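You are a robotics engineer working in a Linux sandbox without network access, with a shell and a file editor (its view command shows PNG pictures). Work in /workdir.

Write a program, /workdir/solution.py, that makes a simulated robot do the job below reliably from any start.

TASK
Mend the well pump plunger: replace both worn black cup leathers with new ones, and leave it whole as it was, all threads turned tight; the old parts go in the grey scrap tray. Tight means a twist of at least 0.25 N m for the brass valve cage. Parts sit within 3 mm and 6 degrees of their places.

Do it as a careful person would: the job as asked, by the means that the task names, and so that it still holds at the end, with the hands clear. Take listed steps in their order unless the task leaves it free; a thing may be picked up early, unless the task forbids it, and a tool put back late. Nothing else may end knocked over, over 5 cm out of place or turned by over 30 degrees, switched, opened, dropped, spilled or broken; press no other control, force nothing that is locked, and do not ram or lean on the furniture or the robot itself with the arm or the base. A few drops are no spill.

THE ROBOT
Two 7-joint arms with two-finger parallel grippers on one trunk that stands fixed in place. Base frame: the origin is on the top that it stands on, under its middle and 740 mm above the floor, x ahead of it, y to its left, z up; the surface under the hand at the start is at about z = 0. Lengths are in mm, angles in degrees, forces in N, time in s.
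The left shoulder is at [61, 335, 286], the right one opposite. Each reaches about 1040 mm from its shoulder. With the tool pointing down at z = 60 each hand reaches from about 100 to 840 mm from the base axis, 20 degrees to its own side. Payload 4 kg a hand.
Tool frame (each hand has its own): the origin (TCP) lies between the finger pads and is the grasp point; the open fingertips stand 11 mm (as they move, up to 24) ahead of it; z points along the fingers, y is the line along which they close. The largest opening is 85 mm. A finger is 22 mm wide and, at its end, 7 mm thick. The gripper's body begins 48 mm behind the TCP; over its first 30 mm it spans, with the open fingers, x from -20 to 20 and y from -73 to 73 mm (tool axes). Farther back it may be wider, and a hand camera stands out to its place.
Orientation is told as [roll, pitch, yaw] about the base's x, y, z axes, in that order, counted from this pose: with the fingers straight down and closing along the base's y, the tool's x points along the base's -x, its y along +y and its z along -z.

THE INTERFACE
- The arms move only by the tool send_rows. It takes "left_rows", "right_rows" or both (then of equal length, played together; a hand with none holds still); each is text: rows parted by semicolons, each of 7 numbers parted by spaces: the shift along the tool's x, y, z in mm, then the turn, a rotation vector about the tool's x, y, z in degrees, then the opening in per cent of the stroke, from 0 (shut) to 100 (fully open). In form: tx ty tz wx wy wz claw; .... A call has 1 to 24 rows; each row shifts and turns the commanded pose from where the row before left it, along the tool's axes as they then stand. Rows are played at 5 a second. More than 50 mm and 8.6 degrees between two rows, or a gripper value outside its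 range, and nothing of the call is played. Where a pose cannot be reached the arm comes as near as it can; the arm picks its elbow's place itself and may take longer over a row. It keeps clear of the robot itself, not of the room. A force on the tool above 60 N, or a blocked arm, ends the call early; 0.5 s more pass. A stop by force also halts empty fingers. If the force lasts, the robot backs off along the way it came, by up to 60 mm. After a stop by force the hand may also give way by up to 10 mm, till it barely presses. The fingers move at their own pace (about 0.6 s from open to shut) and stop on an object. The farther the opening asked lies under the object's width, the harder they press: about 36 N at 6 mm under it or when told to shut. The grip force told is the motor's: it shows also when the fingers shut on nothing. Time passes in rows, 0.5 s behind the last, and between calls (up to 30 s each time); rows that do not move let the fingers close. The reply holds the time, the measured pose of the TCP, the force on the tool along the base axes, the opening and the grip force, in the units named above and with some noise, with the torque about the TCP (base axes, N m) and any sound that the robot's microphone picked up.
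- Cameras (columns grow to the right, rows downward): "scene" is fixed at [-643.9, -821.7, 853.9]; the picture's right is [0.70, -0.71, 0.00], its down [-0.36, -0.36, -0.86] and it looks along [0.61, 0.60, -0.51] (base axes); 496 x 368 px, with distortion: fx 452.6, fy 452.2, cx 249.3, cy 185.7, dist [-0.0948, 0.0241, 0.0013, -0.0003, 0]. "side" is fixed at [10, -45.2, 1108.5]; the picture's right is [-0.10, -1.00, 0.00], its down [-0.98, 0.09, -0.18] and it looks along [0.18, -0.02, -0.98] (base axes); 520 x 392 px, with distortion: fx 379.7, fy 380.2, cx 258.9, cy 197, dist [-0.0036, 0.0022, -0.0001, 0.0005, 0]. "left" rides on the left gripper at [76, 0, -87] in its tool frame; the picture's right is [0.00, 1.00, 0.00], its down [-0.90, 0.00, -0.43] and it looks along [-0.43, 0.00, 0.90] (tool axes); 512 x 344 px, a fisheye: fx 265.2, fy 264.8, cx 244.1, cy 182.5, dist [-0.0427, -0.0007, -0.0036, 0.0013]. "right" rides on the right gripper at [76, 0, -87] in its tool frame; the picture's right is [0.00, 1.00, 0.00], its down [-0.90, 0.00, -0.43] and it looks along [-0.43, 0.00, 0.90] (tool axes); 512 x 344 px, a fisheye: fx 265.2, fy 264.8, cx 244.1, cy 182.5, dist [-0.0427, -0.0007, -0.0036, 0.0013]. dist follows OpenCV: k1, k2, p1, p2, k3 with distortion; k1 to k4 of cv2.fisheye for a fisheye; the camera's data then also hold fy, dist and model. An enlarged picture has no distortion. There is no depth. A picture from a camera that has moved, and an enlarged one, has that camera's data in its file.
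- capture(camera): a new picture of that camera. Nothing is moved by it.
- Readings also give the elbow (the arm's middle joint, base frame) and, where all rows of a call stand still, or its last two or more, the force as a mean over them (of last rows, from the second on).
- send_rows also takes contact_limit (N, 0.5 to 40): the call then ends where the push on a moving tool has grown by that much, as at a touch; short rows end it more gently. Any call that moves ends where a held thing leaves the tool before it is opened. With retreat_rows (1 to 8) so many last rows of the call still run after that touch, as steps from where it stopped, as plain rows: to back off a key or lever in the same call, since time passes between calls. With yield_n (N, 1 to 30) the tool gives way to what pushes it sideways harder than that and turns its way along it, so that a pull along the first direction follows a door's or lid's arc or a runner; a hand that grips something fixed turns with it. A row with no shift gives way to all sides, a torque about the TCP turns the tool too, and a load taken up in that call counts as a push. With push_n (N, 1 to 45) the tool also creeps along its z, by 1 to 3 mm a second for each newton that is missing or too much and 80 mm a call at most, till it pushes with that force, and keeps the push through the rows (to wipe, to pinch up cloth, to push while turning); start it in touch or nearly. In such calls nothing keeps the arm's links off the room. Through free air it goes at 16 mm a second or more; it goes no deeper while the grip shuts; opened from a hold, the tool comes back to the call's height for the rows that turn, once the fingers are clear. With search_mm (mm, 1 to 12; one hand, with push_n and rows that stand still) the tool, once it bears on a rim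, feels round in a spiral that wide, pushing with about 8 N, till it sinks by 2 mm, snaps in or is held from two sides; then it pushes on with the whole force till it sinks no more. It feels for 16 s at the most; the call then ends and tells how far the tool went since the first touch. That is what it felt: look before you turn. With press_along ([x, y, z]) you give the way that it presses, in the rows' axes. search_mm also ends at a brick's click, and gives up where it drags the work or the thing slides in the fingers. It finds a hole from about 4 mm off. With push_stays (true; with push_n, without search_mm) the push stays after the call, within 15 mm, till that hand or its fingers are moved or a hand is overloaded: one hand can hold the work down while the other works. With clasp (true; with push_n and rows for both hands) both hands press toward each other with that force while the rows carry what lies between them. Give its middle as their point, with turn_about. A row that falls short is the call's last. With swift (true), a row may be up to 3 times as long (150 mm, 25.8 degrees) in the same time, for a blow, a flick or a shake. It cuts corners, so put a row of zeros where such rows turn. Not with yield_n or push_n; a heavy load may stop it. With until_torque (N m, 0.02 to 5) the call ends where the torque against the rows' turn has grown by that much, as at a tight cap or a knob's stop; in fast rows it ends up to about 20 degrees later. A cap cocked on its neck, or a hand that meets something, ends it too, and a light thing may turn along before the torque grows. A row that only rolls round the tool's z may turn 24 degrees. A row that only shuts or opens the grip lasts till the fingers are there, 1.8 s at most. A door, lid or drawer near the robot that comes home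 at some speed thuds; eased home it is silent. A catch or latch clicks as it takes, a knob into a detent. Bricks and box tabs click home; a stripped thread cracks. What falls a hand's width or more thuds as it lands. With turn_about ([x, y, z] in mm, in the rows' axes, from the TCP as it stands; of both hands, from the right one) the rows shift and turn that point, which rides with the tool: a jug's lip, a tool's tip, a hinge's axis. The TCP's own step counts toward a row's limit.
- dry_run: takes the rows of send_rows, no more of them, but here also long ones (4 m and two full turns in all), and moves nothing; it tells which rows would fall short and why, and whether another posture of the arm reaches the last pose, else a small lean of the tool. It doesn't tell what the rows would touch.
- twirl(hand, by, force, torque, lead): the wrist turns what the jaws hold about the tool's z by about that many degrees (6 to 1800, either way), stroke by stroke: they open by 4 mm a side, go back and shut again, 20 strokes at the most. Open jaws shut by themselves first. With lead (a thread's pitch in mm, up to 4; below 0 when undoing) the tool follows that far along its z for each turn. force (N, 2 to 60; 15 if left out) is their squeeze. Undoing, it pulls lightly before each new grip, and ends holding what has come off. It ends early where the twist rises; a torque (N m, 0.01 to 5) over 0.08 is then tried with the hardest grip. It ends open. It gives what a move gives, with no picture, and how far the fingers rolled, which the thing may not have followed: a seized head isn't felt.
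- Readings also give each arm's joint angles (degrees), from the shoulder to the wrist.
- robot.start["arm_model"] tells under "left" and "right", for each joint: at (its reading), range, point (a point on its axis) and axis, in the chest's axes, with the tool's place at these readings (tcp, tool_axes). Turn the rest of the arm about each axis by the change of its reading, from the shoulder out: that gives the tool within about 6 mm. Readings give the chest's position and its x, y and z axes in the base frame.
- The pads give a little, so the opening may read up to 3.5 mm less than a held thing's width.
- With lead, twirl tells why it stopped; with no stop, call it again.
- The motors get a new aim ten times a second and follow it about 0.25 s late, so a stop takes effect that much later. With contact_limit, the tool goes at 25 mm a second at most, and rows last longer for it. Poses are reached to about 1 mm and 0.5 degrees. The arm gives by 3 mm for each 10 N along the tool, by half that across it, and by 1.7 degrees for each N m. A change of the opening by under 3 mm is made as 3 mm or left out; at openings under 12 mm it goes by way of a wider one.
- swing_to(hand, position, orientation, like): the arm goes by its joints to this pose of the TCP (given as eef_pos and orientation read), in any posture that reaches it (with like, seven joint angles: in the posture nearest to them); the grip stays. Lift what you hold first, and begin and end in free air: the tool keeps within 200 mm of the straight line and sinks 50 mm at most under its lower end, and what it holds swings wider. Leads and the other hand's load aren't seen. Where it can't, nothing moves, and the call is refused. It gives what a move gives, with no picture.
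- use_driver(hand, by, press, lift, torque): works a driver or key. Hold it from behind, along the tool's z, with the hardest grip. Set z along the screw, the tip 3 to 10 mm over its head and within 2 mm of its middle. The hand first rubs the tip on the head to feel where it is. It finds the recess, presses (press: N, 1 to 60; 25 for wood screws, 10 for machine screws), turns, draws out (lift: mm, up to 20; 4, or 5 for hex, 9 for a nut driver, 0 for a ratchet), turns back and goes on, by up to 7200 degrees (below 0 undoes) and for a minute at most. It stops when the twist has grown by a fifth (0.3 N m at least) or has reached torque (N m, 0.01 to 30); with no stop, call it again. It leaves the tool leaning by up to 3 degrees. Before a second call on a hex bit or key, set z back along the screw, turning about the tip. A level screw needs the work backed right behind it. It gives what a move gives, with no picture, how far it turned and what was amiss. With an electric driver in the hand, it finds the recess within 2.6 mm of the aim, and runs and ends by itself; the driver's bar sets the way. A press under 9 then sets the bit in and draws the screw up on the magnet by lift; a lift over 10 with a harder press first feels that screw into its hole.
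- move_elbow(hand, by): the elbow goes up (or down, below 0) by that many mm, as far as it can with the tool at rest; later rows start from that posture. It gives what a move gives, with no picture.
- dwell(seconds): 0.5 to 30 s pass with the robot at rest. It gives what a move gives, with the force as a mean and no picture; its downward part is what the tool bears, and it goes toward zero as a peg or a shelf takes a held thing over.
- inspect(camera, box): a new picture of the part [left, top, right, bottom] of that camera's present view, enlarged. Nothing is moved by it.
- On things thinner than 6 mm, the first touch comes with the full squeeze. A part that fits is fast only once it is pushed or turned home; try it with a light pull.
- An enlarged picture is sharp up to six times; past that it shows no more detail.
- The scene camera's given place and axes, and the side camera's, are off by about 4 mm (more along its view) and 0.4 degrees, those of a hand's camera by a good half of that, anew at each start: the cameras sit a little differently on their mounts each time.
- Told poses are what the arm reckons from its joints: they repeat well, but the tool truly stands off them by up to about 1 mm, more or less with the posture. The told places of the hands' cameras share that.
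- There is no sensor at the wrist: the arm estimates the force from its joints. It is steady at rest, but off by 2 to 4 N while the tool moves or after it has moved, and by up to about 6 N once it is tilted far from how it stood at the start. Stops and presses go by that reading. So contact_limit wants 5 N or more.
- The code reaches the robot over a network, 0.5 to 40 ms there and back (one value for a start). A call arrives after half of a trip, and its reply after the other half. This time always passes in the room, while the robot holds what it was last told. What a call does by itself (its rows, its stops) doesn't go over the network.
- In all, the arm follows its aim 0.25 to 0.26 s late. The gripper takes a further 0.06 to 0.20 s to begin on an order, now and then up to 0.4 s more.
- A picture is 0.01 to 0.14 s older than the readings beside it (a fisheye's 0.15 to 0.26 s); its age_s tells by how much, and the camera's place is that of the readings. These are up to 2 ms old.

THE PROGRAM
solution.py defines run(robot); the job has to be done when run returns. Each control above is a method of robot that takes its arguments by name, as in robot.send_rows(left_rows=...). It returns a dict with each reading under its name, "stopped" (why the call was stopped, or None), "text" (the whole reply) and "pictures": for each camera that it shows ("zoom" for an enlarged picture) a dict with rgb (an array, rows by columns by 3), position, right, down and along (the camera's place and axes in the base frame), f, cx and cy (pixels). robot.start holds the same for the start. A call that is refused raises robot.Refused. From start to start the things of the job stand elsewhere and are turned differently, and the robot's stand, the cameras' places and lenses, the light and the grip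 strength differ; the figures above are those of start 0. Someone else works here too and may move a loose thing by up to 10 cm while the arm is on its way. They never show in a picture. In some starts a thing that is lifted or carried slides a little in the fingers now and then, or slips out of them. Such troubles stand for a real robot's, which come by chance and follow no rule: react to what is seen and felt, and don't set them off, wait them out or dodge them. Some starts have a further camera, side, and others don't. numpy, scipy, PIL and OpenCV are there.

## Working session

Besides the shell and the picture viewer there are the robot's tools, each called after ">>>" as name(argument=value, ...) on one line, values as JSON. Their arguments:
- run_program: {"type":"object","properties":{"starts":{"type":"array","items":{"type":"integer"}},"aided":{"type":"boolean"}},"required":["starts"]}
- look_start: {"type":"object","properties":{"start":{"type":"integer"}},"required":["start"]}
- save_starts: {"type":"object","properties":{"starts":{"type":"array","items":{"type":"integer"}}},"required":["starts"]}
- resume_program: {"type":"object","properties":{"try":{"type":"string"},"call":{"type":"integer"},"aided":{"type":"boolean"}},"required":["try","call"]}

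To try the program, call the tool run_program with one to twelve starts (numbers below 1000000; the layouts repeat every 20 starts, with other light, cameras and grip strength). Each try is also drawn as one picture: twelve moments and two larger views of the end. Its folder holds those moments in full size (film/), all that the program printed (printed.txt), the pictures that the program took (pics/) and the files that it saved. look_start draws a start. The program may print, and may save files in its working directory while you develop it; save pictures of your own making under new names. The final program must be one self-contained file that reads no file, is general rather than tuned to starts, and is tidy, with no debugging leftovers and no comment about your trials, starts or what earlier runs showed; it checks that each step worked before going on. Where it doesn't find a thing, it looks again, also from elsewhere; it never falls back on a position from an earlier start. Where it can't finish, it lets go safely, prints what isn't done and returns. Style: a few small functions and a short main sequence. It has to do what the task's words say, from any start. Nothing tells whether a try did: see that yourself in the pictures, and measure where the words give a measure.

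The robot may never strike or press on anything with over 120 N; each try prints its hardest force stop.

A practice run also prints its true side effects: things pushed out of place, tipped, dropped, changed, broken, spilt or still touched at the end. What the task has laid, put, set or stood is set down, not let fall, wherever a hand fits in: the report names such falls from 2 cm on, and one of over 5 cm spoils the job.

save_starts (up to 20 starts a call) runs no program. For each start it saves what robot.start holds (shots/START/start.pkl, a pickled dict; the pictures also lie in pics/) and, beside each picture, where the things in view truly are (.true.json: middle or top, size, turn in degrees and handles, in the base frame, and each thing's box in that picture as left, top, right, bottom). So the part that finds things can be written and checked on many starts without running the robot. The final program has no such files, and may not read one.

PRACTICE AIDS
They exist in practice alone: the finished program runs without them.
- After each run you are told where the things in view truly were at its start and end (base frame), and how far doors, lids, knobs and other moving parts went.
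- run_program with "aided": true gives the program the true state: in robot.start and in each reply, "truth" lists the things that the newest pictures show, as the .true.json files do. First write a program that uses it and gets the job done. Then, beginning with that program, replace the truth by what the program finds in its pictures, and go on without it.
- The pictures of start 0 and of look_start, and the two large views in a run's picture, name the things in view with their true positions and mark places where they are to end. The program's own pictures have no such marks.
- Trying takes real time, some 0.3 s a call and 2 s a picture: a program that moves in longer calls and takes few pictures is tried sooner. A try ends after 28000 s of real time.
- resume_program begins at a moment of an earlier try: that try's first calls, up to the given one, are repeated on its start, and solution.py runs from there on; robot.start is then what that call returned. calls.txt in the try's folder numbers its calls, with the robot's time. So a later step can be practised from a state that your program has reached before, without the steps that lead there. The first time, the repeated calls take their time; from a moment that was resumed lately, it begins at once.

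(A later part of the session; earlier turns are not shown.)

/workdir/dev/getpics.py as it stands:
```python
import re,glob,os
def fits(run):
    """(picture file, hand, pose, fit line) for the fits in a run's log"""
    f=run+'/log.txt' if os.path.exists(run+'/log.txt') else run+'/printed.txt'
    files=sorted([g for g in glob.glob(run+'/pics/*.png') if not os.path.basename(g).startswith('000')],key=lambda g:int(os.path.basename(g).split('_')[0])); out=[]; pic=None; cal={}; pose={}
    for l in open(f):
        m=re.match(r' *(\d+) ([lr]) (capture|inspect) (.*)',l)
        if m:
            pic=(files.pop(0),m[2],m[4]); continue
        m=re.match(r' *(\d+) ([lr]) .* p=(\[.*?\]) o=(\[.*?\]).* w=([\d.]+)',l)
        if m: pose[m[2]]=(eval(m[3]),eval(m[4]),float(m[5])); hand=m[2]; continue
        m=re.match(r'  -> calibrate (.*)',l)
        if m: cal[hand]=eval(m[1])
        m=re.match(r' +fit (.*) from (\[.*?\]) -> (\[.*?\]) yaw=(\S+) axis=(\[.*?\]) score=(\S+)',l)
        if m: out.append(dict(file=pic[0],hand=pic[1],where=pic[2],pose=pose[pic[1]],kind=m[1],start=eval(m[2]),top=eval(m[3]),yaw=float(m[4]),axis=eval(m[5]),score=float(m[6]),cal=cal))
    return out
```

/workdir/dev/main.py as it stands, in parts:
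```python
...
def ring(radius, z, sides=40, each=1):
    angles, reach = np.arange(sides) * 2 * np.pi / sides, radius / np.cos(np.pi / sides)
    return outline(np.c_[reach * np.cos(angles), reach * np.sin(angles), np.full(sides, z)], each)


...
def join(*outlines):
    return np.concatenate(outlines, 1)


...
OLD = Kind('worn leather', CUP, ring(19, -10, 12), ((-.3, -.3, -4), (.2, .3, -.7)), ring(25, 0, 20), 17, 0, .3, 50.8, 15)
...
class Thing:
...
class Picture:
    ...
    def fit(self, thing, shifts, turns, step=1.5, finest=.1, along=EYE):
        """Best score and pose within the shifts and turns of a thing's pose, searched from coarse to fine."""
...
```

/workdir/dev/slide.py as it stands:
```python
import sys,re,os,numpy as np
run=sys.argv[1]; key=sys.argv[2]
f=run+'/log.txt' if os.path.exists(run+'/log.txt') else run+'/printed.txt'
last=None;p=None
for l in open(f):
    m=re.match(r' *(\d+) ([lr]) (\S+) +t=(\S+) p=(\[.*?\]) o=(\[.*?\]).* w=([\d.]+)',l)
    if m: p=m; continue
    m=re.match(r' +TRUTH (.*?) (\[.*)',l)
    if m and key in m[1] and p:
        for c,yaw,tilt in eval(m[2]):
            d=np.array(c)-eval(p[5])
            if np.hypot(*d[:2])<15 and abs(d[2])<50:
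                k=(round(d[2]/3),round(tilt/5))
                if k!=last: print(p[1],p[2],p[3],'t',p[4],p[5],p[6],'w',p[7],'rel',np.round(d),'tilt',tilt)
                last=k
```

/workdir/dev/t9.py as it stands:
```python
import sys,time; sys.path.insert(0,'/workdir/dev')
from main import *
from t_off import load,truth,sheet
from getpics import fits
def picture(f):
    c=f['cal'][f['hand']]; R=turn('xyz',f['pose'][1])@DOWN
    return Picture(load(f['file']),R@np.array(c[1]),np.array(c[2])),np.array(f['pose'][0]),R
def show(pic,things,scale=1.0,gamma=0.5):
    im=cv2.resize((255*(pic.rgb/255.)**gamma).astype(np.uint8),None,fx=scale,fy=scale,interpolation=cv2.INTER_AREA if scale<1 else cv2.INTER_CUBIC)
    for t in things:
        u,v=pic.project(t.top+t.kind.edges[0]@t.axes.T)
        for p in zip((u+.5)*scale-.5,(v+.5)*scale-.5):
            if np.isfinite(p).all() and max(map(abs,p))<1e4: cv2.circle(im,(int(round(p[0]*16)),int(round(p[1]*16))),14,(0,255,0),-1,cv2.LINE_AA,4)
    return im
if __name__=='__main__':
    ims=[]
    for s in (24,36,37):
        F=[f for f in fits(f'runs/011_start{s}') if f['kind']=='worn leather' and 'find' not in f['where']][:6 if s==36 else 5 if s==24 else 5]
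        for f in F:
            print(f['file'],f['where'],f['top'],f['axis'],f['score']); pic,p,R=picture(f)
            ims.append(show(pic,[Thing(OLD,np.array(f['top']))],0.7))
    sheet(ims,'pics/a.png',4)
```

View /workdir/pics/a.png

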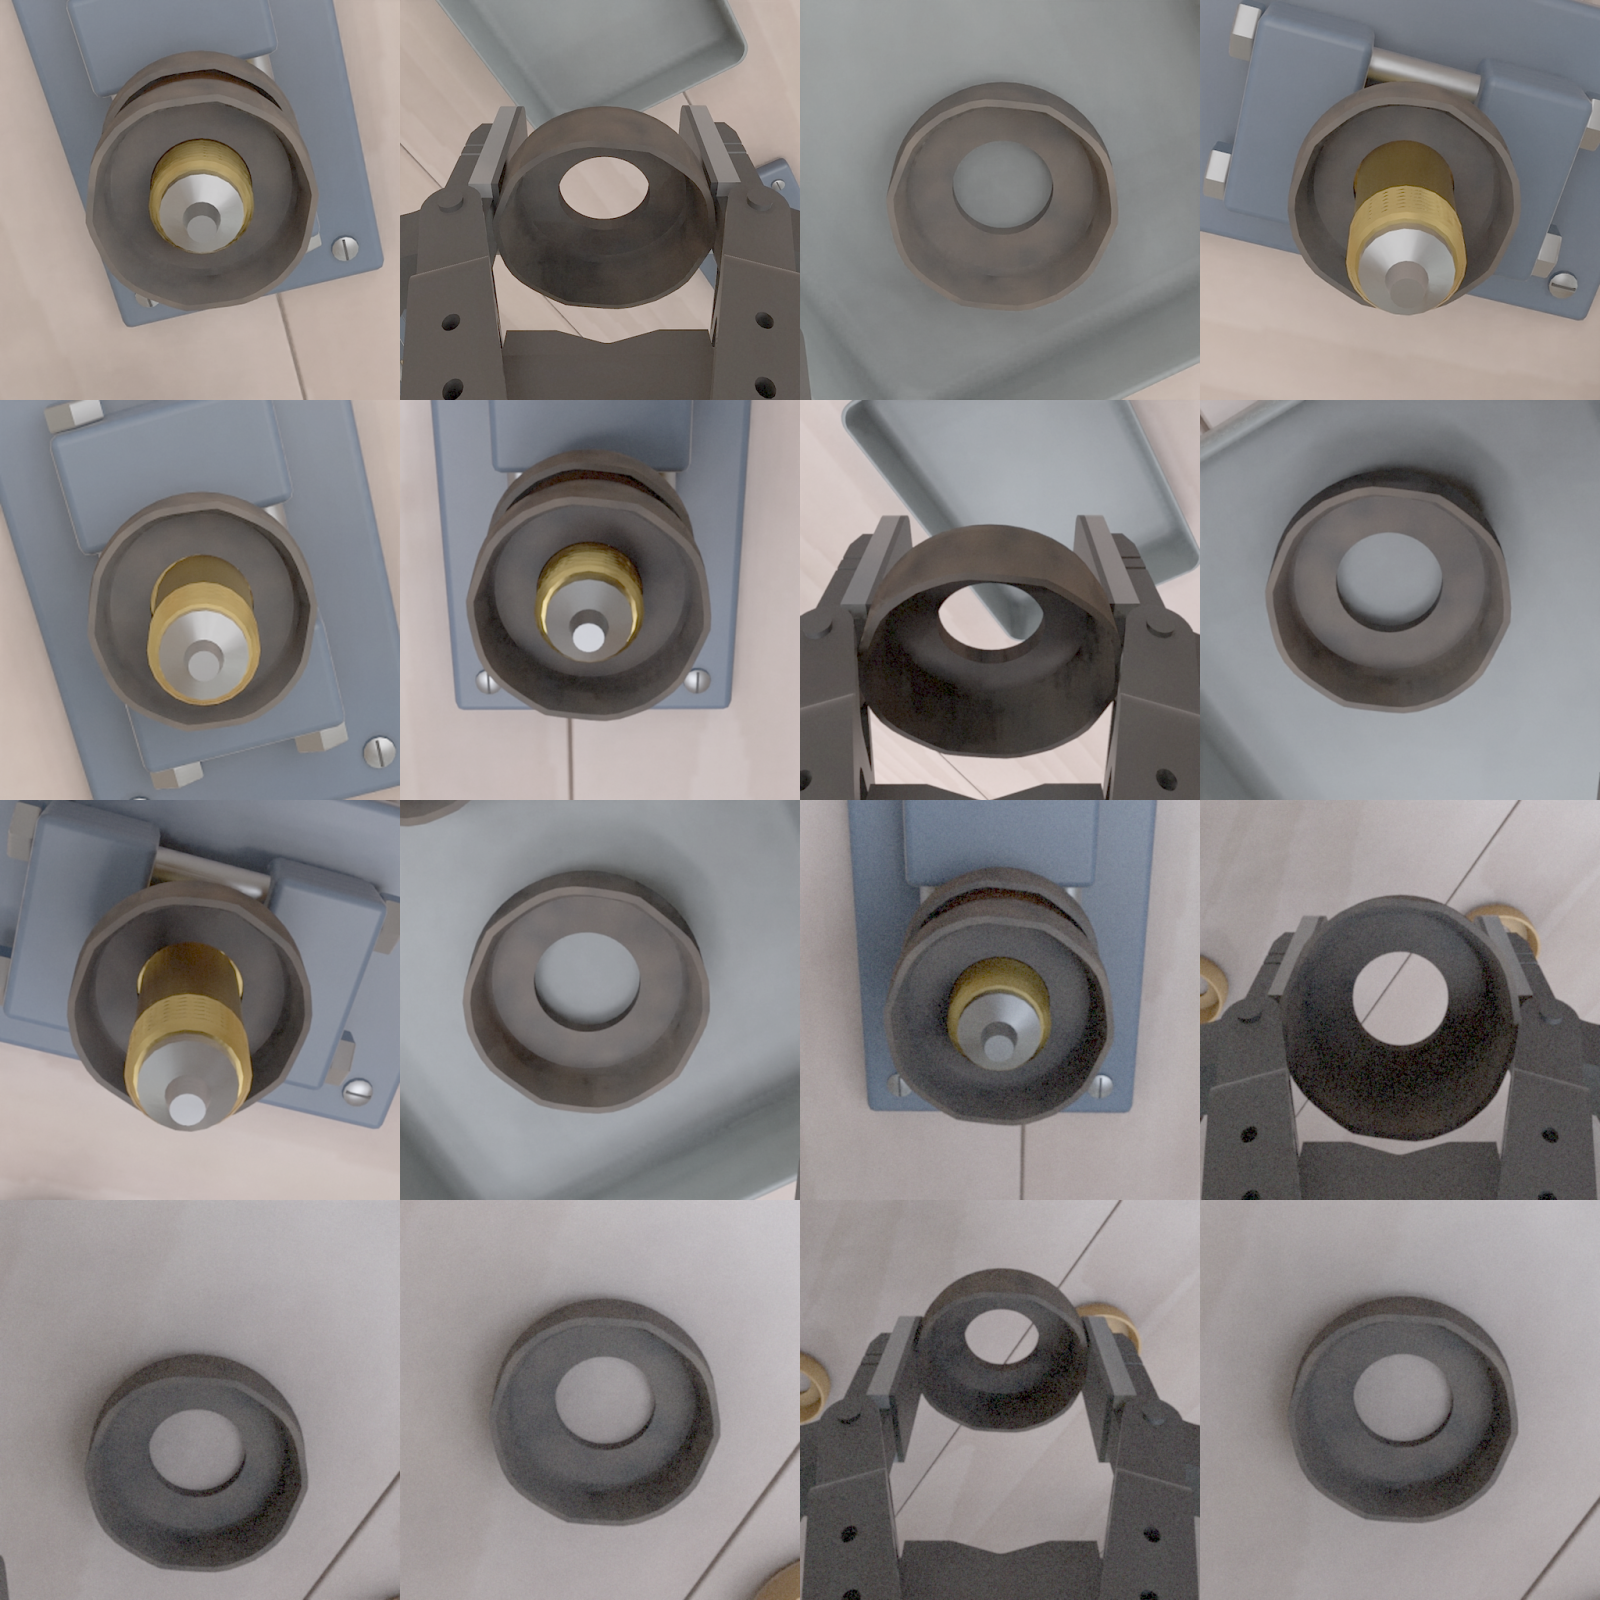

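```bash
cd /workdir && cat > dev/t11.py <<'EOF'
import sys; sys.path.insert(0,'/workdir/dev')
from t9 import *
true={24:[180,478,505],36:[205,498,526,822],37:[199,2064,2069,2105,2173]}
false={24:[511,515,532,534,536,543,549,558,562,572]}
def get(want):
    out=[]
    for s,ns in want.items():
        for f in fits(f'runs/011_start{s}'):
            if f['kind']=='worn leather' and int(f['file'].split('/')[-1].split('_')[0]) in ns: out.append((f,picture(f)[0]))
    return out
T,F=get(true),get(false)
def run(name,edges,finest):
    K=OLD._replace(edges=edges); res=[]
    for L in T,F:
        r=[]
        for f,pic in L:
            st=np.array(f['start']); stem=st[2]>50
            sc,seen=pic.fit(Thing(K,st),(1,1,6) if stem else (15,15,0),(0,0,0),1.5,finest)
            r.append((sc,seen.top))
        res.append(r)
    print(name,finest,'true',np.round([x[0] for x in res[0]],2),'false',np.round([x[0] for x in res[1]],2), 'z',[round(x[1][2]) for x in res[0] if x[1][2]>50])
    return res
if __name__=='__main__':
  for z in (0,-2,-3,-4):
    for fin in (.1,.75,1.5):
        run(f'z{z}',join(ring(25.4,z),ring(23.85,z),ring(11.6,-13)),fin)
  for z in (-2,-3):
    for fin in (.4,.75,1.5):
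        run(f'one z{z}',join(ring(25.2,z),ring(11.6,-13)),fin)
EOF
python3 dev/t11.py
```

```text
z0 0.1 true [0.56 0.34 0.27 0.52 0.35 0.43 0.39 0.41 0.34 0.35 0.36 0.33] false [0.31 0.11 0.23 0.1  0.19 0.28 0.18 0.29 0.12 0.42] z [91, 69, 90, 62, 90]
z0 0.75 true [0.55 0.56 0.48 0.62 0.67 0.57 0.66 0.52 0.61 0.63 0.62 0.65] false [0.39 0.14 0.34 0.11 0.21 0.38 0.2  0.4  0.15 0.4 ] z [92, 67, 91, 63, 92]
z0 1.5 true [0.47 0.6  0.51 0.49 0.79 0.47 0.75 0.52 0.75 0.71 0.72 0.73] false [0.43 0.16 0.41 0.15 0.19 0.46 0.2  0.47 0.17 0.39] z [94, 68, 93, 65, 94]
z-2 0.1 true [0.49 0.43 0.4  0.37 0.46 0.38 0.51 0.35 0.35 0.38 0.4  0.38] false [0.32 0.11 0.23 0.11 0.15 0.3  0.14 0.3  0.1  0.3 ] z [93, 65, 95, 63, 92]
z-2 0.75 true [0.54 0.65 0.54 0.5  0.75 0.51 0.77 0.53 0.64 0.66 0.66 0.64] false [0.41 0.15 0.34 0.12 0.17 0.42 0.16 0.37 0.12 0.27] z [95, 66, 96, 64, 93]
z-2 1.5 true [0.5  0.67 0.48 0.51 0.83 0.44 0.8  0.53 0.72 0.69 0.69 0.73] false [0.45 0.15 0.43 0.18 0.18 0.47 0.21 0.47 0.16 0.3 ] z [98, 68, 98, 66, 94]
z-3 0.1 true [0.37 0.47 0.38 0.48 0.47 0.38 0.47 0.29 0.38 0.42 0.38 0.39] false [0.32 0.09 0.23 0.12 0.15 0.31 0.18 0.3  0.1  0.38] z [96, 67, 93, 64, 97]
z-3 0.75 true [0.53 0.62 0.53 0.52 0.73 0.49 0.69 0.52 0.62 0.57 0.61 0.62] false [0.42 0.12 0.34 0.14 0.17 0.42 0.19 0.37 0.1  0.31] z [97, 66, 95, 66, 97]
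z-3 1.5 true [0.51 0.64 0.46 0.55 0.8  0.41 0.77 0.52 0.69 0.65 0.66 0.68] false [0.46 0.15 0.43 0.22 0.16 0.47 0.21 0.47 0.14 0.39] z [99, 68, 98, 66, 94]
z-4 0.1 true [0.47 0.48 0.38 0.35 0.49 0.34 0.51 0.31 0.37 0.4  0.4  0.36] false [0.3  0.1  0.27 0.15 0.13 0.32 0.16 0.34 0.1  0.27] z [95, 69, 96, 68, 99]
z-4 0.75 true [0.54 0.64 0.47 0.55 0.76 0.5  0.68 0.51 0.62 0.57 0.62 0.54] false [0.43 0.14 0.34 0.17 0.14 0.4  0.17 0.45 0.13 0.27] z [97, 67, 97, 68, 98]
z-4 1.5 true [0.53 0.58 0.45 0.58 0.76 0.39 0.74 0.51 0.65 0.6  0.63 0.63] false [0.46 0.15 0.43 0.26 0.15 0.46 0.2  0.47 0.14 0.29] z [99, 70, 99, 70, 96]
one z-2 0.4 true [0.56 0.42 0.52 0.57 0.69 0.46 0.69 0.43 0.55 0.57 0.61 0.57] false [0.47 0.13 0.51 0.15 0.17 0.34 0.21 0.3  0.13 0.35] z [95, 66, 93, 66, 94]
one z-2 0.75 true [0.58 0.58 0.61 0.59 0.85 0.5  0.83 0.6  0.74 0.78 0.78 0.72] false [0.55 0.16 0.54 0.16 0.2  0.42 0.21 0.4  0.15 0.31] z [96, 66, 93, 65, 93]
one z-2 1.5 true [0.42 0.66 0.51 0.47 0.85 0.42 0.92 0.57 0.8  0.72 0.78 0.81] false [0.48 0.18 0.49 0.22 0.2  0.47 0.24 0.49 0.2  0.3 ] z [94, 68, 94, 65, 94]
one z-3 0.4 true [0.56 0.7  0.49 0.55 0.67 0.45 0.71 0.43 0.6  0.56 0.59 0.6 ] false [0.47 0.13 0.51 0.17 0.15 0.33 0.21 0.3  0.13 0.39] z [94, 66, 94, 65, 94]
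one z-3 0.75 true [0.57 0.63 0.54 0.6  0.85 0.48 0.75 0.54 0.72 0.65 0.7  0.63] false [0.56 0.15 0.55 0.2  0.16 0.4  0.23 0.39 0.15 0.28] z [94, 66, 94, 66, 94]
one z-3 1.5 true [0.43 0.63 0.48 0.49 0.87 0.39 0.9  0.55 0.74 0.7  0.72 0.78] false [0.48 0.18 0.49 0.31 0.18 0.48 0.24 0.49 0.17 0.4 ] z [96, 68, 96, 66, 94]
```

```bash
cd /workdir && for s in 24 36 37; do echo == $s; python3 dev/slide.py runs/011_start$s leather | cut -c1-170 | head -42; done
```

```text
== 24
157 l grip<take<move t 210.3 [211.3, 1.1, 96.7] [-0.3, 0.0, 74.9] w 50.8 rel [ -0.  -1. -12.] tilt 0
174 l go<travel<find t 232.0 [270.7, 91.2, 398.8] [-0.3, 10.2, 89.3] w 49.2 rel [  0.  -2. -12.] tilt 10
192 l go<travel<find t 246.9 [270.0, -30.3, 400.1] [-0.1, 34.6, 89.8] w 49.2 rel [ 0. -8. -9.] tilt 35
197 l go<carry<put t 253.8 [222.1, -216.4, 139.5] [-0.1, 0.3, 60.1] w 49.2 rel [ -0.  -1. -10.] tilt 1
212 l go<travel<find t 268.6 [222.2, -250.0, 299.3] [0.0, -0.1, 60.1] w 49.2 rel [ -0.   0. -10.] tilt 0
217 l go<carry<put t 274.0 [220.4, -214.4, 139.5] [-0.1, 0.0, 60.1] w 49.2 rel [ -0.  -1. -12.] tilt 0
252 l go<travel<find t 308.3 [221.7, -248.2, 299.4] [0.2, -0.3, 60.1] w 48.4 rel [ -1.   0. -10.] tilt 0
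257 l go<carry<put t 313.6 [221.1, -215.0, 138.9] [0.1, -0.2, 60.0] w 48.4 rel [ -1.  -1. -11.] tilt 0
272 l go<travel<find t 330.7 [269.6, 90.1, 400.1] [-0.2, 10.0, 89.8] w 48.4 rel [  0.  -2. -11.] tilt 10
277 l go<carry<put t 337.2 [447.3, -46.4, 138.1] [0.3, 0.4, 45.3] w 48.4 rel [ -0.  -1. -11.] tilt 1
287 l go<carry<put t 348.6 [223.0, -210.6, 139.8] [0.1, -0.1, 59.7] w 48.4 rel [ 0. -0. -6.] tilt 0
307 l go<carry<put t 370.2 [473.8, -176.5, 138.8] [0.0, 0.0, 44.6] w 48.0 rel [-1. -0. -1.] tilt 0
312 l go<travel<find t 376.6 [270.4, 89.7, 400.5] [-0.1, 10.0, 89.8] w 48.0 rel [-0. -1. -2.] tilt 10
324 l go<travel<find t 387.6 [269.0, -30.4, 400.4] [-0.1, 35.1, 89.6] w 48.0 rel [ 0. -2. -0.] tilt 35
329 l go<carry<put t 394.8 [221.9, -214.3, 138.2] [0.1, 0.0, 60.0] w 48.0 rel [-1. -1. -1.] tilt 0
344 l go<travel<find t 414.3 [271.6, 90.9, 399.7] [0.1, 10.0, 89.7] w 48.0 rel [0. 0. 2.] tilt 10
351 l go<travel<find t 420.2 [268.9, 280.2, 399.8] [-0.1, 10.0, 90.1] w 48.0 rel [0. 2. 7.] tilt 10
356 l go<travel<find t 425.2 [270.8, -30.5, 400.5] [-0.5, 35.2, 90.0] w 48.0 rel [0. 8. 8.] tilt 34
361 l go<carry<put t 433.3 [220.6, -213.6, 139.2] [-0.1, 0.1, 60.1] w 48.0 rel [ 0.  1. 12.] tilt 1
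431 l grip<put<move t 503.0 [220.8, -214.2, 25.4] [0.1, 0.4, 60.2] w 59.2 rel [  0.   0. -12.] tilt 0
== 36
180 r go<rise<take t 247.3 [309.3, -101.4, 139.6] [-0.1, 0.1, -90.0] w 48.5 rel [  1.   1. -12.] tilt 0
191 r go<carry<put t 259.5 [322.4, -313.1, 139.4] [-0.1, 0.3, -120.2] w 48.5 rel [ 1.  1. -5.] tilt 0
361 r go<carry<put t 425.0 [318.5, -314.1, 138.7] [0.0, -0.1, -119.9] w 48.0 rel [ 2.  1. -4.] tilt 0
371 r go<carry<put t 434.8 [320.4, -313.2, 139.6] [-0.5, 0.0, -120.0] w 48.0 rel [1. 1. 0.] tilt 1
396 r go<travel<find t 459.2 [319.2, -349.9, 300.5] [0.0, -0.1, -149.9] w 48.0 rel [2. 1. 2.] tilt 0
401 r go<carry<put t 464.1 [319.1, -313.2, 138.2] [0.1, -0.1, -120.0] w 48.0 rel [ 1.  2. 10.] tilt 0
421 r go<carry<put t 483.6 [317.8, -313.2, 138.7] [-0.3, -0.1, -120.0] w 47.5 rel [ 1.  1. 13.] tilt 0
421 r go<carry<put t 483.6 [317.8, -313.2, 138.7] [-0.3, -0.1, -120.0] w 47.5 rel [ 1.  1. 14.] tilt 0
435 r go<rise<travel t 496.6 [318.5, -313.7, 200.9] [0.2, 0.1, -119.7] w 47.5 rel [ 0.  2. 18.] tilt 0
451 r grip<put<move t 513.0 [318.6, -313.6, 25.4] [0.2, 0.0, -120.2] w 59.2 rel [  1.   2. -12.] tilt 0
501 r go<travel<find t 572.1 [319.9, -349.2, 300.1] [0.1, 0.0, -150.2] w 48.5 rel [ 1.  1. -5.] tilt 0
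516 r go<carry<put t 586.6 [319.1, -386.6, 139.3] [-0.1, 0.0, -120.1] w 48.5 rel [ 1.  2. -4.] tilt 0
516 r go<carry<put t 586.6 [319.1, -386.6, 139.3] [-0.1, 0.0, -120.1] w 48.5 rel [ 1.  2. -5.] tilt 0
536 r go<carry<put t 605.8 [318.5, -385.1, 138.5] [-0.2, 0.0, -120.2] w 48.0 rel [0. 1. 2.] tilt 0
541 r go<travel<find t 610.8 [318.6, -349.8, 299.3] [0.0, -0.3, -149.8] w 48.0 rel [1. 1. 2.] tilt 1
546 r go<carry<put t 615.6 [319.6, -385.3, 138.8] [-0.1, 0.1, -120.3] w 48.0 rel [0. 1. 1.] tilt 0
546 r go<carry<put t 615.6 [319.6, -385.3, 138.8] [-0.1, 0.1, -120.3] w 48.0 rel [1. 2. 2.] tilt 0
550 r go<rise<travel t 619.0 [319.5, -384.4, 199.9] [0.2, 0.1, -119.8] w 48.0 rel [0. 1. 1.] tilt 0
551 r go<travel<find t 620.4 [319.5, -350.0, 299.9] [0.0, 0.0, -150.0] w 48.0 rel [2. 1. 2.] tilt 0
551 r go<travel<find t 620.4 [319.5, -350.0, 299.9] [0.0, 0.0, -150.0] w 48.0 rel [2. 0. 1.] tilt 0
556 r go<carry<put t 625.2 [320.9, -385.1, 138.4] [0.1, -0.2, -120.1] w 48.0 rel [1. 2. 2.] tilt 0
561 r go<travel<find t 630.1 [321.2, -349.8, 299.8] [0.0, -0.1, -149.8] w 48.0 rel [2. 1. 1.] tilt 0
571 r go<travel<find t 639.8 [320.0, -349.5, 299.7] [-0.1, -0.4, -149.7] w 48.0 rel [2. 2. 7.] tilt 1
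586 r go<carry<put t 654.2 [318.9, -384.8, 139.4] [0.2, -0.2, -120.1] w 47.5 rel [ 1.  2. 13.] tilt 0
616 r go<carry<put t 683.0 [318.7, -387.3, 139.1] [0.2, -0.2, -120.0] w 47.5 rel [ 1.  3. 14.] tilt 0
616 r go<carry<put t 683.0 [318.7, -387.3, 139.1] [0.2, -0.2, -120.0] w 47.5 rel [ 1.  3. 13.] tilt 0
626 r go<carry<put t 692.5 [319.9, -385.0, 138.3] [0.0, 0.1, -120.1] w 47.5 rel [ 1.  2. 14.] tilt 0
630 r go<rise<travel t 696.0 [319.7, -384.8, 200.1] [0.0, 0.1, -120.1] w 47.5 rel [ 1.  2. 13.] tilt 0
636 r go<carry<put t 702.0 [320.7, -385.7, 138.1] [-0.1, -0.1, -120.3] w 47.5 rel [ 1.  3. 14.] tilt 0
640 r go<rise<travel t 705.4 [320.9, -385.6, 200.7] [0.3, -0.1, -120.3] w 47.5 rel [ 1.  2. 13.] tilt 0
646 r go<carry<put t 711.5 [318.6, -385.5, 138.8] [0.1, -0.1, -120.2] w 47.5 rel [ 1.  2. 14.] tilt 0
650 r go<rise<travel t 715.1 [319.0, -385.4, 200.0] [0.0, 0.0, -120.1] w 47.5 rel [ 1.  1. 13.] tilt 0
656 r go<carry<put t 721.2 [318.6, -386.2, 138.0] [0.0, -0.1, -120.4] w 47.5 rel [ 1.  2. 14.] tilt 0
660 r go<rise<travel t 724.7 [318.7, -385.4, 199.8] [-0.2, 0.0, -119.9] w 47.5 rel [ 1.  2. 13.] tilt 0
661 r go<travel<find t 726.1 [319.6, -349.9, 300.5] [-0.1, 0.2, -150.2] w 48.0 rel [ 2.  1. 18.] tilt 0
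766 r grip<put<move t 826.7 [319.7, -385.5, 25.4] [-0.1, 0.0, -119.7] w 59.5 rel [  0.   2. -12.] tilt 0
793 r grip<take<move t 856.2 [214.0, 69.9, 22.7] [-0.1, 0.0, -105.5] w 50.8 rel [  0.   0. -14.] tilt 0
839 r go<carry<put t 911.4 [308.8, -100.2, 140.1] [-0.2, -0.3, -90.5] w 48.5 rel [ 0. -1. -8.] tilt 1
== 37
175 l go<rise<take t 237.0 [309.4, 51.3, 139.2] [-0.2, 0.0, 90.0] w 48.5 rel [ -0.  -1. -12.] tilt 0
256 l go<carry<put t 316.8 [319.9, -163.5, 138.4] [-0.1, -0.1, 60.1] w 48.5 rel [-1. -2. -9.] tilt 0
401 l go<travel<find t 458.4 [319.8, -200.8, 299.7] [0.1, 0.0, 75.3] w 48.1 rel [-1. -2. -3.] tilt 0
436 l go<carry<put t 492.5 [318.8, -162.6, 139.1] [0.3, 0.1, 59.8] w 48.1 rel [-1. -2.  2.] tilt 0
506 l go<carry<put t 562.0 [319.1, -164.9, 139.6] [0.3, -0.1, 60.2] w 48.1 rel [-1. -2.  6.] tilt 0
526 l go<carry<put t 581.8 [319.0, -162.9, 138.4] [0.2, -0.2, 60.3] w 48.1 rel [-1. -2. 11.] tilt 0
531 l go<travel<find t 586.7 [319.9, -199.2, 299.7] [0.0, 0.1, 74.8] w 48.1 rel [-1. -3. 10.] tilt 0
536 l go<carry<put t 591.7 [318.0, -165.3, 139.3] [-0.1, 0.0, 60.2] w 48.1 rel [-1. -3. 11.] tilt 0
551 l go<travel<find t 606.4 [318.4, -198.8, 299.8] [-0.3, 0.1, 75.3] w 48.1 rel [-0. -3. 10.] tilt 0
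558 l go<travel<find t 613.0 [269.8, 89.7, 402.1] [0.0, 9.9, 90.0] w 48.1 rel [ 0. -1. 11.] tilt 10
570 l go<carry<put t 626.2 [556.8, 50.5, 138.5] [-0.4, 0.0, 30.0] w 48.1 rel [-3. -2. 10.] tilt 0
576 l go<travel<find t 630.9 [562.8, 52.3, 155.7] [-0.7, 0.0, 38.5] w 48.1 rel [-3. -1. 10.] tilt 1
576 l go<travel<find t 630.9 [562.8, 52.3, 155.7] [-0.7, 0.0, 38.5] w 48.1 rel [-3. -1. 11.] tilt 1
580 l go<travel<find t 636.0 [269.7, 89.7, 399.0] [-0.2, 9.9, 90.1] w 48.1 rel [ 0. -2. 11.] tilt 10
592 l go<travel<find t 647.1 [270.1, -29.8, 399.3] [-0.2, 34.9, 89.8] w 48.1 rel [-0.  4. 11.] tilt 35
597 l go<carry<put t 656.6 [320.2, -163.8, 138.1] [0.2, 0.0, 60.1] w 48.1 rel [-1. -2. 11.] tilt 0
602 l go<travel<find t 661.4 [320.8, -199.3, 299.0] [-0.2, -0.3, 75.1] w 48.1 rel [-2. -3. 10.] tilt 0
607 l go<carry<put t 666.4 [319.1, -164.3, 139.4] [-0.1, 0.1, 59.8] w 48.1 rel [-1. -3. 11.] tilt 0
621 l go<rise<travel t 679.5 [319.4, -164.8, 200.7] [-0.2, -0.3, 59.8] w 48.1 rel [-1. -2. 10.] tilt 0
622 l go<travel<find t 680.9 [319.6, -200.6, 299.2] [0.2, -0.1, 75.2] w 48.1 rel [-1. -3. 11.] tilt 0
631 l go<rise<travel t 689.3 [319.6, -163.4, 199.6] [-0.3, 0.3, 59.8] w 48.1 rel [-2. -3. 10.] tilt 0
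632 l go<travel<find t 690.6 [318.1, -200.2, 299.3] [0.1, -0.4, 75.1] w 48.1 rel [-1. -3. 11.] tilt 0
647 l go<carry<put t 705.3 [317.9, -164.6, 138.6] [0.0, -0.1, 60.0] w 48.1 rel [-1. -2. 10.] tilt 0
647 l go<carry<put t 705.3 [317.9, -164.6, 138.6] [0.0, -0.1, 60.0] w 48.1 rel [-1. -2. 11.] tilt 0
662 l go<travel<find t 719.9 [319.7, -201.2, 299.4] [0.1, -0.2, 74.9] w 48.1 rel [-1. -4. 12.] tilt 6
862 l go<travel<find t 911.4 [319.0, -198.8, 298.7] [0.0, -0.2, 74.7] w 48.1 rel [-1. -4. 12.] tilt 8
867 l go<carry<put t 916.1 [319.6, -163.4, 139.1] [0.0, 0.1, 60.3] w 48.1 rel [-2. -4. 12.] tilt 7
871 l go<rise<travel t 919.7 [319.2, -163.7, 200.0] [0.1, 0.0, 59.8] w 48.1 rel [-2. -3. 12.] tilt 8
872 l go<travel<find t 921.0 [319.4, -199.4, 300.4] [-0.2, 0.2, 74.9] w 48.1 rel [-1. -4. 13.] tilt 7
877 l go<carry<put t 925.9 [318.9, -163.8, 138.1] [0.2, 0.0, 60.5] w 48.1 rel [-2. -4. 13.] tilt 10
912 l go<travel<find t 959.6 [318.9, -198.5, 299.5] [-0.1, 0.1, 75.1] w 48.1 rel [-1. -4. 14.] tilt 14
917 l go<carry<put t 964.5 [320.2, -163.4, 139.3] [0.1, -0.1, 60.1] w 48.1 rel [-2. -4. 14.] tilt 14
921 l go<rise<travel t 968.0 [319.1, -162.8, 201.1] [-0.1, 0.1, 59.6] w 48.1 rel [-2. -4. 13.] tilt 14
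931 l go<rise<travel t 977.5 [319.9, -164.7, 200.2] [-0.1, 0.0, 60.0] w 48.1 rel [-2. -4. 14.] tilt 14
937 l go<carry<put t 983.6 [318.8, -162.9, 138.9] [0.2, -0.2, 60.2] w 47.7 rel [-3. -4. 13.] tilt 14
937 l go<carry<put t 983.6 [318.8, -162.9, 138.9] [0.2, -0.2, 60.2] w 47.7 rel [-3. -4. 14.] tilt 14
937 l go<carry<put t 983.6 [318.8, -162.9, 138.9] [0.2, -0.2, 60.2] w 47.7 rel [-3. -4. 13.] tilt 14
941 l go<rise<travel t 987.0 [318.4, -162.4, 200.4] [0.0, 0.3, 59.8] w 47.7 rel [-2. -4. 14.] tilt 14
942 l go<travel<find t 988.4 [319.5, -199.0, 299.0] [0.2, -0.4, 75.0] w 47.7 rel [-2. -5. 13.] tilt 14
942 l go<travel<find t 988.4 [319.5, -199.0, 299.0] [0.2, -0.4, 75.0] w 47.7 rel [-2. -5. 14.] tilt 14
947 l go<carry<put t 993.2 [319.3, -163.2, 138.9] [-0.2, 0.0, 60.2] w 47.7 rel [-2. -5. 14.] tilt 18
952 l go<travel<find t 998.0 [318.9, -198.9, 300.4] [0.2, 0.3, 74.7] w 47.7 rel [-2. -5. 15.] tilt 17
```

```bash
cd /workdir && grep -n 'tighten' runs/011_start36/printed.txt | tail -42 | sed -e 's/ q=\[[^]]*\]//' -e 's/<run.*  t=/ t=/' | cut -c1-250; grep 'fit worn' runs/011_start{24,36,37}/printed.txt | awk '{print $(NF-4),$(NF-3),$(NF-2),$(NF-1)}' | sort | uniq | awk 'NR%4==0' | head -40
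```

```text
1623: 986 r _tighten2                    t=1138.8 p=[310.0, -99.5, 145.1] o=[0.0, 0.1, -43.9] F=[-0.3, -2.4, 8.8] M=[0.37, -0.03, 0.45] w=26.5 
1626: 987 r roll<_tighten2               t=1139.6 p=[309.7, -99.3, 145.0] o=[0.1, 0.0, -45.6] F=[-0.9, -1.2, 8.1] M=[0.1, -0.17, 0.57] w=26.5 
1627: 988 r _tighten2                    t=1140.6 p=[309.8, -99.3, 145.0] o=[0.1, 0.0, -45.8] F=[-1.1, -1.2, 7.9] M=[0.04, -0.12, 0.45] w=26.5 
1629: 989 r roll<_tighten2               t=1141.3 p=[309.5, -99.3, 144.7] o=[0.2, -0.1, -47.6] F=[0.7, -1.3, 8.4] M=[0.19, 0.01, 0.56] w=26.8 
1630: 990 r _tighten2                    t=1142.4 p=[309.5, -99.3, 144.7] o=[0.2, -0.1, -47.8] F=[0.6, -1.4, 8.3] M=[0.26, -0.04, 0.51] w=26.8 
1633: 991 r roll<_tighten2               t=1143.1 p=[309.7, -99.4, 144.5] o=[0.1, 0.1, -49.9] F=[-0.7, -1.2, 7.4] M=[0.13, 0.08, 0.45] w=27.2 
1634: 992 r _tighten2                    t=1144.2 p=[309.7, -99.4, 144.5] o=[0.1, 0.1, -50.1] F=[-1.0, -1.3, 7.0] M=[0.14, 0.01, 0.44] w=27.2 
1636: 993 r roll<_tighten2               t=1144.9 p=[309.7, -99.4, 144.4] o=[0.1, 0.2, -51.9] F=[-1.2, -1.2, 5.4] M=[0.24, -0.17, 0.47] w=27.5 
1637: 994 r _tighten2                    t=1145.9 p=[309.7, -99.4, 144.4] o=[0.1, 0.2, -52.0] F=[-1.4, -1.4, 5.3] M=[0.3, -0.18, 0.44] w=27.5 
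1639: 995 r roll<_tighten2               t=1146.7 p=[309.8, -99.5, 144.3] o=[0.1, 0.2, -53.8] F=[-0.7, -0.9, 5.8] M=[0.13, -0.03, 0.42] w=28.0 
1640: 996 r _tighten2                    t=1147.7 p=[309.8, -99.5, 144.3] o=[0.1, 0.2, -53.9] F=[-0.8, -1.0, 5.8] M=[0.11, 0.0, 0.34] w=28.0 
1642: 997 r roll<_tighten2               t=1148.4 p=[309.8, -99.5, 144.2] o=[0.1, 0.3, -55.9] F=[0.0, -0.7, 6.2] M=[0.09, 0.19, 0.48] w=28.5 
1643: 998 r _tighten2                    t=1149.5 p=[309.8, -99.5, 144.2] o=[0.1, 0.3, -56.0] F=[-0.1, -0.5, 6.2] M=[0.04, 0.22, 0.36] w=28.5 
1646: 999 r roll<_tighten2               t=1150.2 p=[310.0, -99.6, 144.1] o=[-0.2, 0.2, -58.0] F=[-0.5, -0.3, 6.0] M=[0.11, 0.11, 0.47] w=28.8 
1647:1000 r _tighten2                    t=1151.2 p=[310.0, -99.6, 144.1] o=[-0.2, 0.2, -58.1] F=[0.8, -1.4, 6.2] M=[0.15, 0.11, 0.32] w=28.8 
1649:1001 r roll<_tighten2               t=1152.0 p=[309.9, -99.4, 143.9] o=[-0.1, 0.2, -60.1] F=[-0.8, -2.2, 5.6] M=[0.31, -0.21, 0.38] w=28.8 
1650:1002 r _tighten2                    t=1153.0 p=[309.9, -99.4, 143.9] o=[-0.1, 0.2, -60.2] F=[-0.8, -2.2, 5.5] M=[0.38, -0.26, 0.3] w=28.8 
1652:1003 r roll<_tighten2               t=1153.7 p=[309.9, -99.6, 143.8] o=[0.0, 0.3, -62.0] F=[0.7, 2.4, 5.6] M=[-0.05, -0.12, 0.53] w=29.2 
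1653:1004 r _tighten2                    t=1154.8 p=[309.9, -99.6, 143.9] o=[0.0, 0.3, -62.1] F=[0.6, 2.5, 5.5] M=[-0.03, -0.11, 0.44] w=29.2 
1655:1005 r roll<_tighten2               t=1155.5 p=[310.0, -99.6, 143.7] o=[0.0, 0.4, -64.0] F=[-1.5, -1.1, 6.4] M=[0.15, -0.07, 0.26] w=29.2 
1656:1006 r _tighten2                    t=1156.5 p=[310.0, -99.6, 143.7] o=[0.0, 0.4, -64.1] F=[-1.6, -1.2, 6.3] M=[0.2, -0.11, 0.25] w=29.2 
1658:1007 r roll<_tighten2               t=1157.3 p=[309.9, -99.5, 143.6] o=[0.1, 0.3, -66.3] F=[-0.6, -1.8, 5.4] M=[0.15, 0.03, 0.19] w=29.5 
1659:1008 r _tighten2                    t=1158.3 p=[309.9, -99.5, 143.6] o=[0.1, 0.3, -66.5] F=[-0.7, -1.8, 5.6] M=[0.15, 0.1, 0.17] w=29.5 
1661:1009 r roll<_tighten2               t=1159.0 p=[309.9, -99.4, 143.5] o=[0.1, 0.5, -68.3] F=[0.1, -0.6, 4.7] M=[0.41, 0.16, 0.29] w=29.5 
1662:1010 r _tighten2                    t=1160.1 p=[309.9, -99.4, 143.5] o=[0.1, 0.5, -68.4] F=[-0.1, -0.8, 4.8] M=[0.44, 0.12, 0.32] w=29.5 
1664:1011 r roll<_tighten2               t=1160.8 p=[309.9, -99.3, 143.5] o=[-0.1, 0.4, -70.5] F=[-0.7, 1.6, 2.7] M=[0.26, -0.04, 0.22] w=30.0 
1665:1012 r _tighten2                    t=1161.8 p=[309.9, -99.3, 143.5] o=[-0.1, 0.4, -70.6] F=[-0.6, 1.7, 2.7] M=[0.22, 0.02, 0.13] w=30.0 
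1667:1013 r roll<_tighten2               t=1162.6 p=[309.9, -99.5, 143.5] o=[0.1, 0.3, -72.6] F=[1.9, 1.5, 1.8] M=[0.15, 0.06, 0.29] w=30.0 
1668:1014 r _tighten2                    t=1163.6 p=[309.9, -99.5, 143.5] o=[0.1, 0.3, -72.8] F=[2.0, 1.9, 2.1] M=[0.09, 0.12, 0.13] w=30.0 
1671:1015 r roll<_tighten2               t=1164.3 p=[309.9, -99.4, 143.4] o=[-0.1, 0.0, -74.4] F=[0.7, -0.6, 4.1] M=[0.19, 0.17, 0.35] w=30.0 
1672:1016 r _tighten2                    t=1165.4 p=[309.9, -99.4, 143.4] o=[-0.1, 0.0, -74.5] F=[0.8, -0.5, 3.7] M=[0.16, 0.18, 0.34] w=30.0 
1674:1017 r roll<_tighten2               t=1166.1 p=[309.9, -99.2, 143.4] o=[-0.1, 0.1, -76.6] F=[0.3, 0.0, 3.3] M=[0.07, -0.05, 0.25] w=30.0 
1675:1018 r _tighten2                    t=1167.1 p=[309.9, -99.2, 143.4] o=[-0.1, 0.1, -76.6] F=[0.4, 0.0, 3.0] M=[0.13, -0.1, 0.2] w=30.0 
1677:1019 r roll<_tighten2               t=1167.9 p=[309.9, -99.4, 143.3] o=[0.0, 0.3, -78.8] F=[2.0, 1.5, 4.5] M=[0.23, 0.12, 0.09] w=30.0 
1678:1020 r _tighten2                    t=1168.9 p=[309.9, -99.4, 143.3] o=[0.0, 0.3, -78.9] F=[1.8, 1.4, 4.3] M=[0.29, 0.06, 0.04] w=30.0 
1680:1021 r roll<_tighten2               t=1169.6 p=[309.9, -99.2, 143.3] o=[-0.1, 0.2, -80.7] F=[0.2, 0.7, 5.0] M=[0.08, -0.04, 0.06] w=30.0 
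1681:1022 r _tighten2                    t=1170.7 p=[310.0, -99.3, 143.3] o=[-0.1, 0.2, -80.7] F=[0.3, 0.8, 5.2] M=[0.0, 0.05, 0.0] w=30.0 
1683:1023 r roll<_tighten2               t=1171.4 p=[309.9, -99.3, 143.2] o=[0.0, 0.3, -82.4] F=[2.2, 0.4, 3.9] M=[0.26, 0.02, 0.18] w=29.5 
1684:1024 r _tighten2                    t=1172.4 p=[309.9, -99.3, 143.2] o=[0.0, 0.3, -82.5] F=[2.1, 0.4, 3.9] M=[0.27, 0.06, 0.09] w=29.5 
1686:1025 r roll<_tighten2               t=1173.2 p=[310.0, -99.2, 143.2] o=[-0.1, 0.2, -84.8] F=[0.9, 2.4, 3.9] M=[0.16, -0.03, 0.13] w=29.5 
1687:1026 r _tighten2                    t=1174.2 p=[310.0, -99.3, 143.2] o=[-0.2, 0.3, -85.0] F=[0.3, 2.6, 3.8] M=[0.18, -0.06, 0.13] w=29.5 
1689:1027 r grip<release_cage<_tighten2  t=1175.6 p=[309.9, -99.3, 143.1] o=[-0.2, 0.3, -85.0] F=[-0.6, 0.2, 0.8] M=[0.09, -0.03, -0.04] w=44.0 
score=0.09 tint=[0.0, 0.09, -1.16]
score=0.11 tint=[0.02, 0.03, -1.78]
score=0.19 tint=[-0.04, -0.02, -1.7]
score=0.23 tint=[-0.04, -0.02, -1.35]
score=0.24 tint=[0.02, 0.03, -1.49]
score=0.28 tint=[-0.05, -0.01, -1.81]
score=0.29 tint=[-0.03, -0.02, -1.84]
score=0.29 tint=[0.05, 0.02, -1.46]
score=0.31 tint=[-0.07, -0.11, -1.57]
score=0.32 tint=[0.05, 0.02, -1.32]
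score=0.34 tint=[-0.02, -0.01, -1.79]
score=0.35 tint=[-0.01, -0.02, -1.7]
score=0.35 tint=[-0.04, -0.02, -1.81]
score=0.36 tint=[-0.02, -0.01, -1.48]
score=0.37 tint=[-0.03, -0.02, -1.76]
score=0.42 tint=[-0.17, -0.2, -1.14]
score=0.44 tint=[-0.04, -0.01, -1.55]
score=0.45 tint=[-0.01, 0.01, -2.17]
score=0.46 tint=[0.0, -0.01, -2.33]
score=0.55 tint=[0.02, 0.09, -1.42]
```

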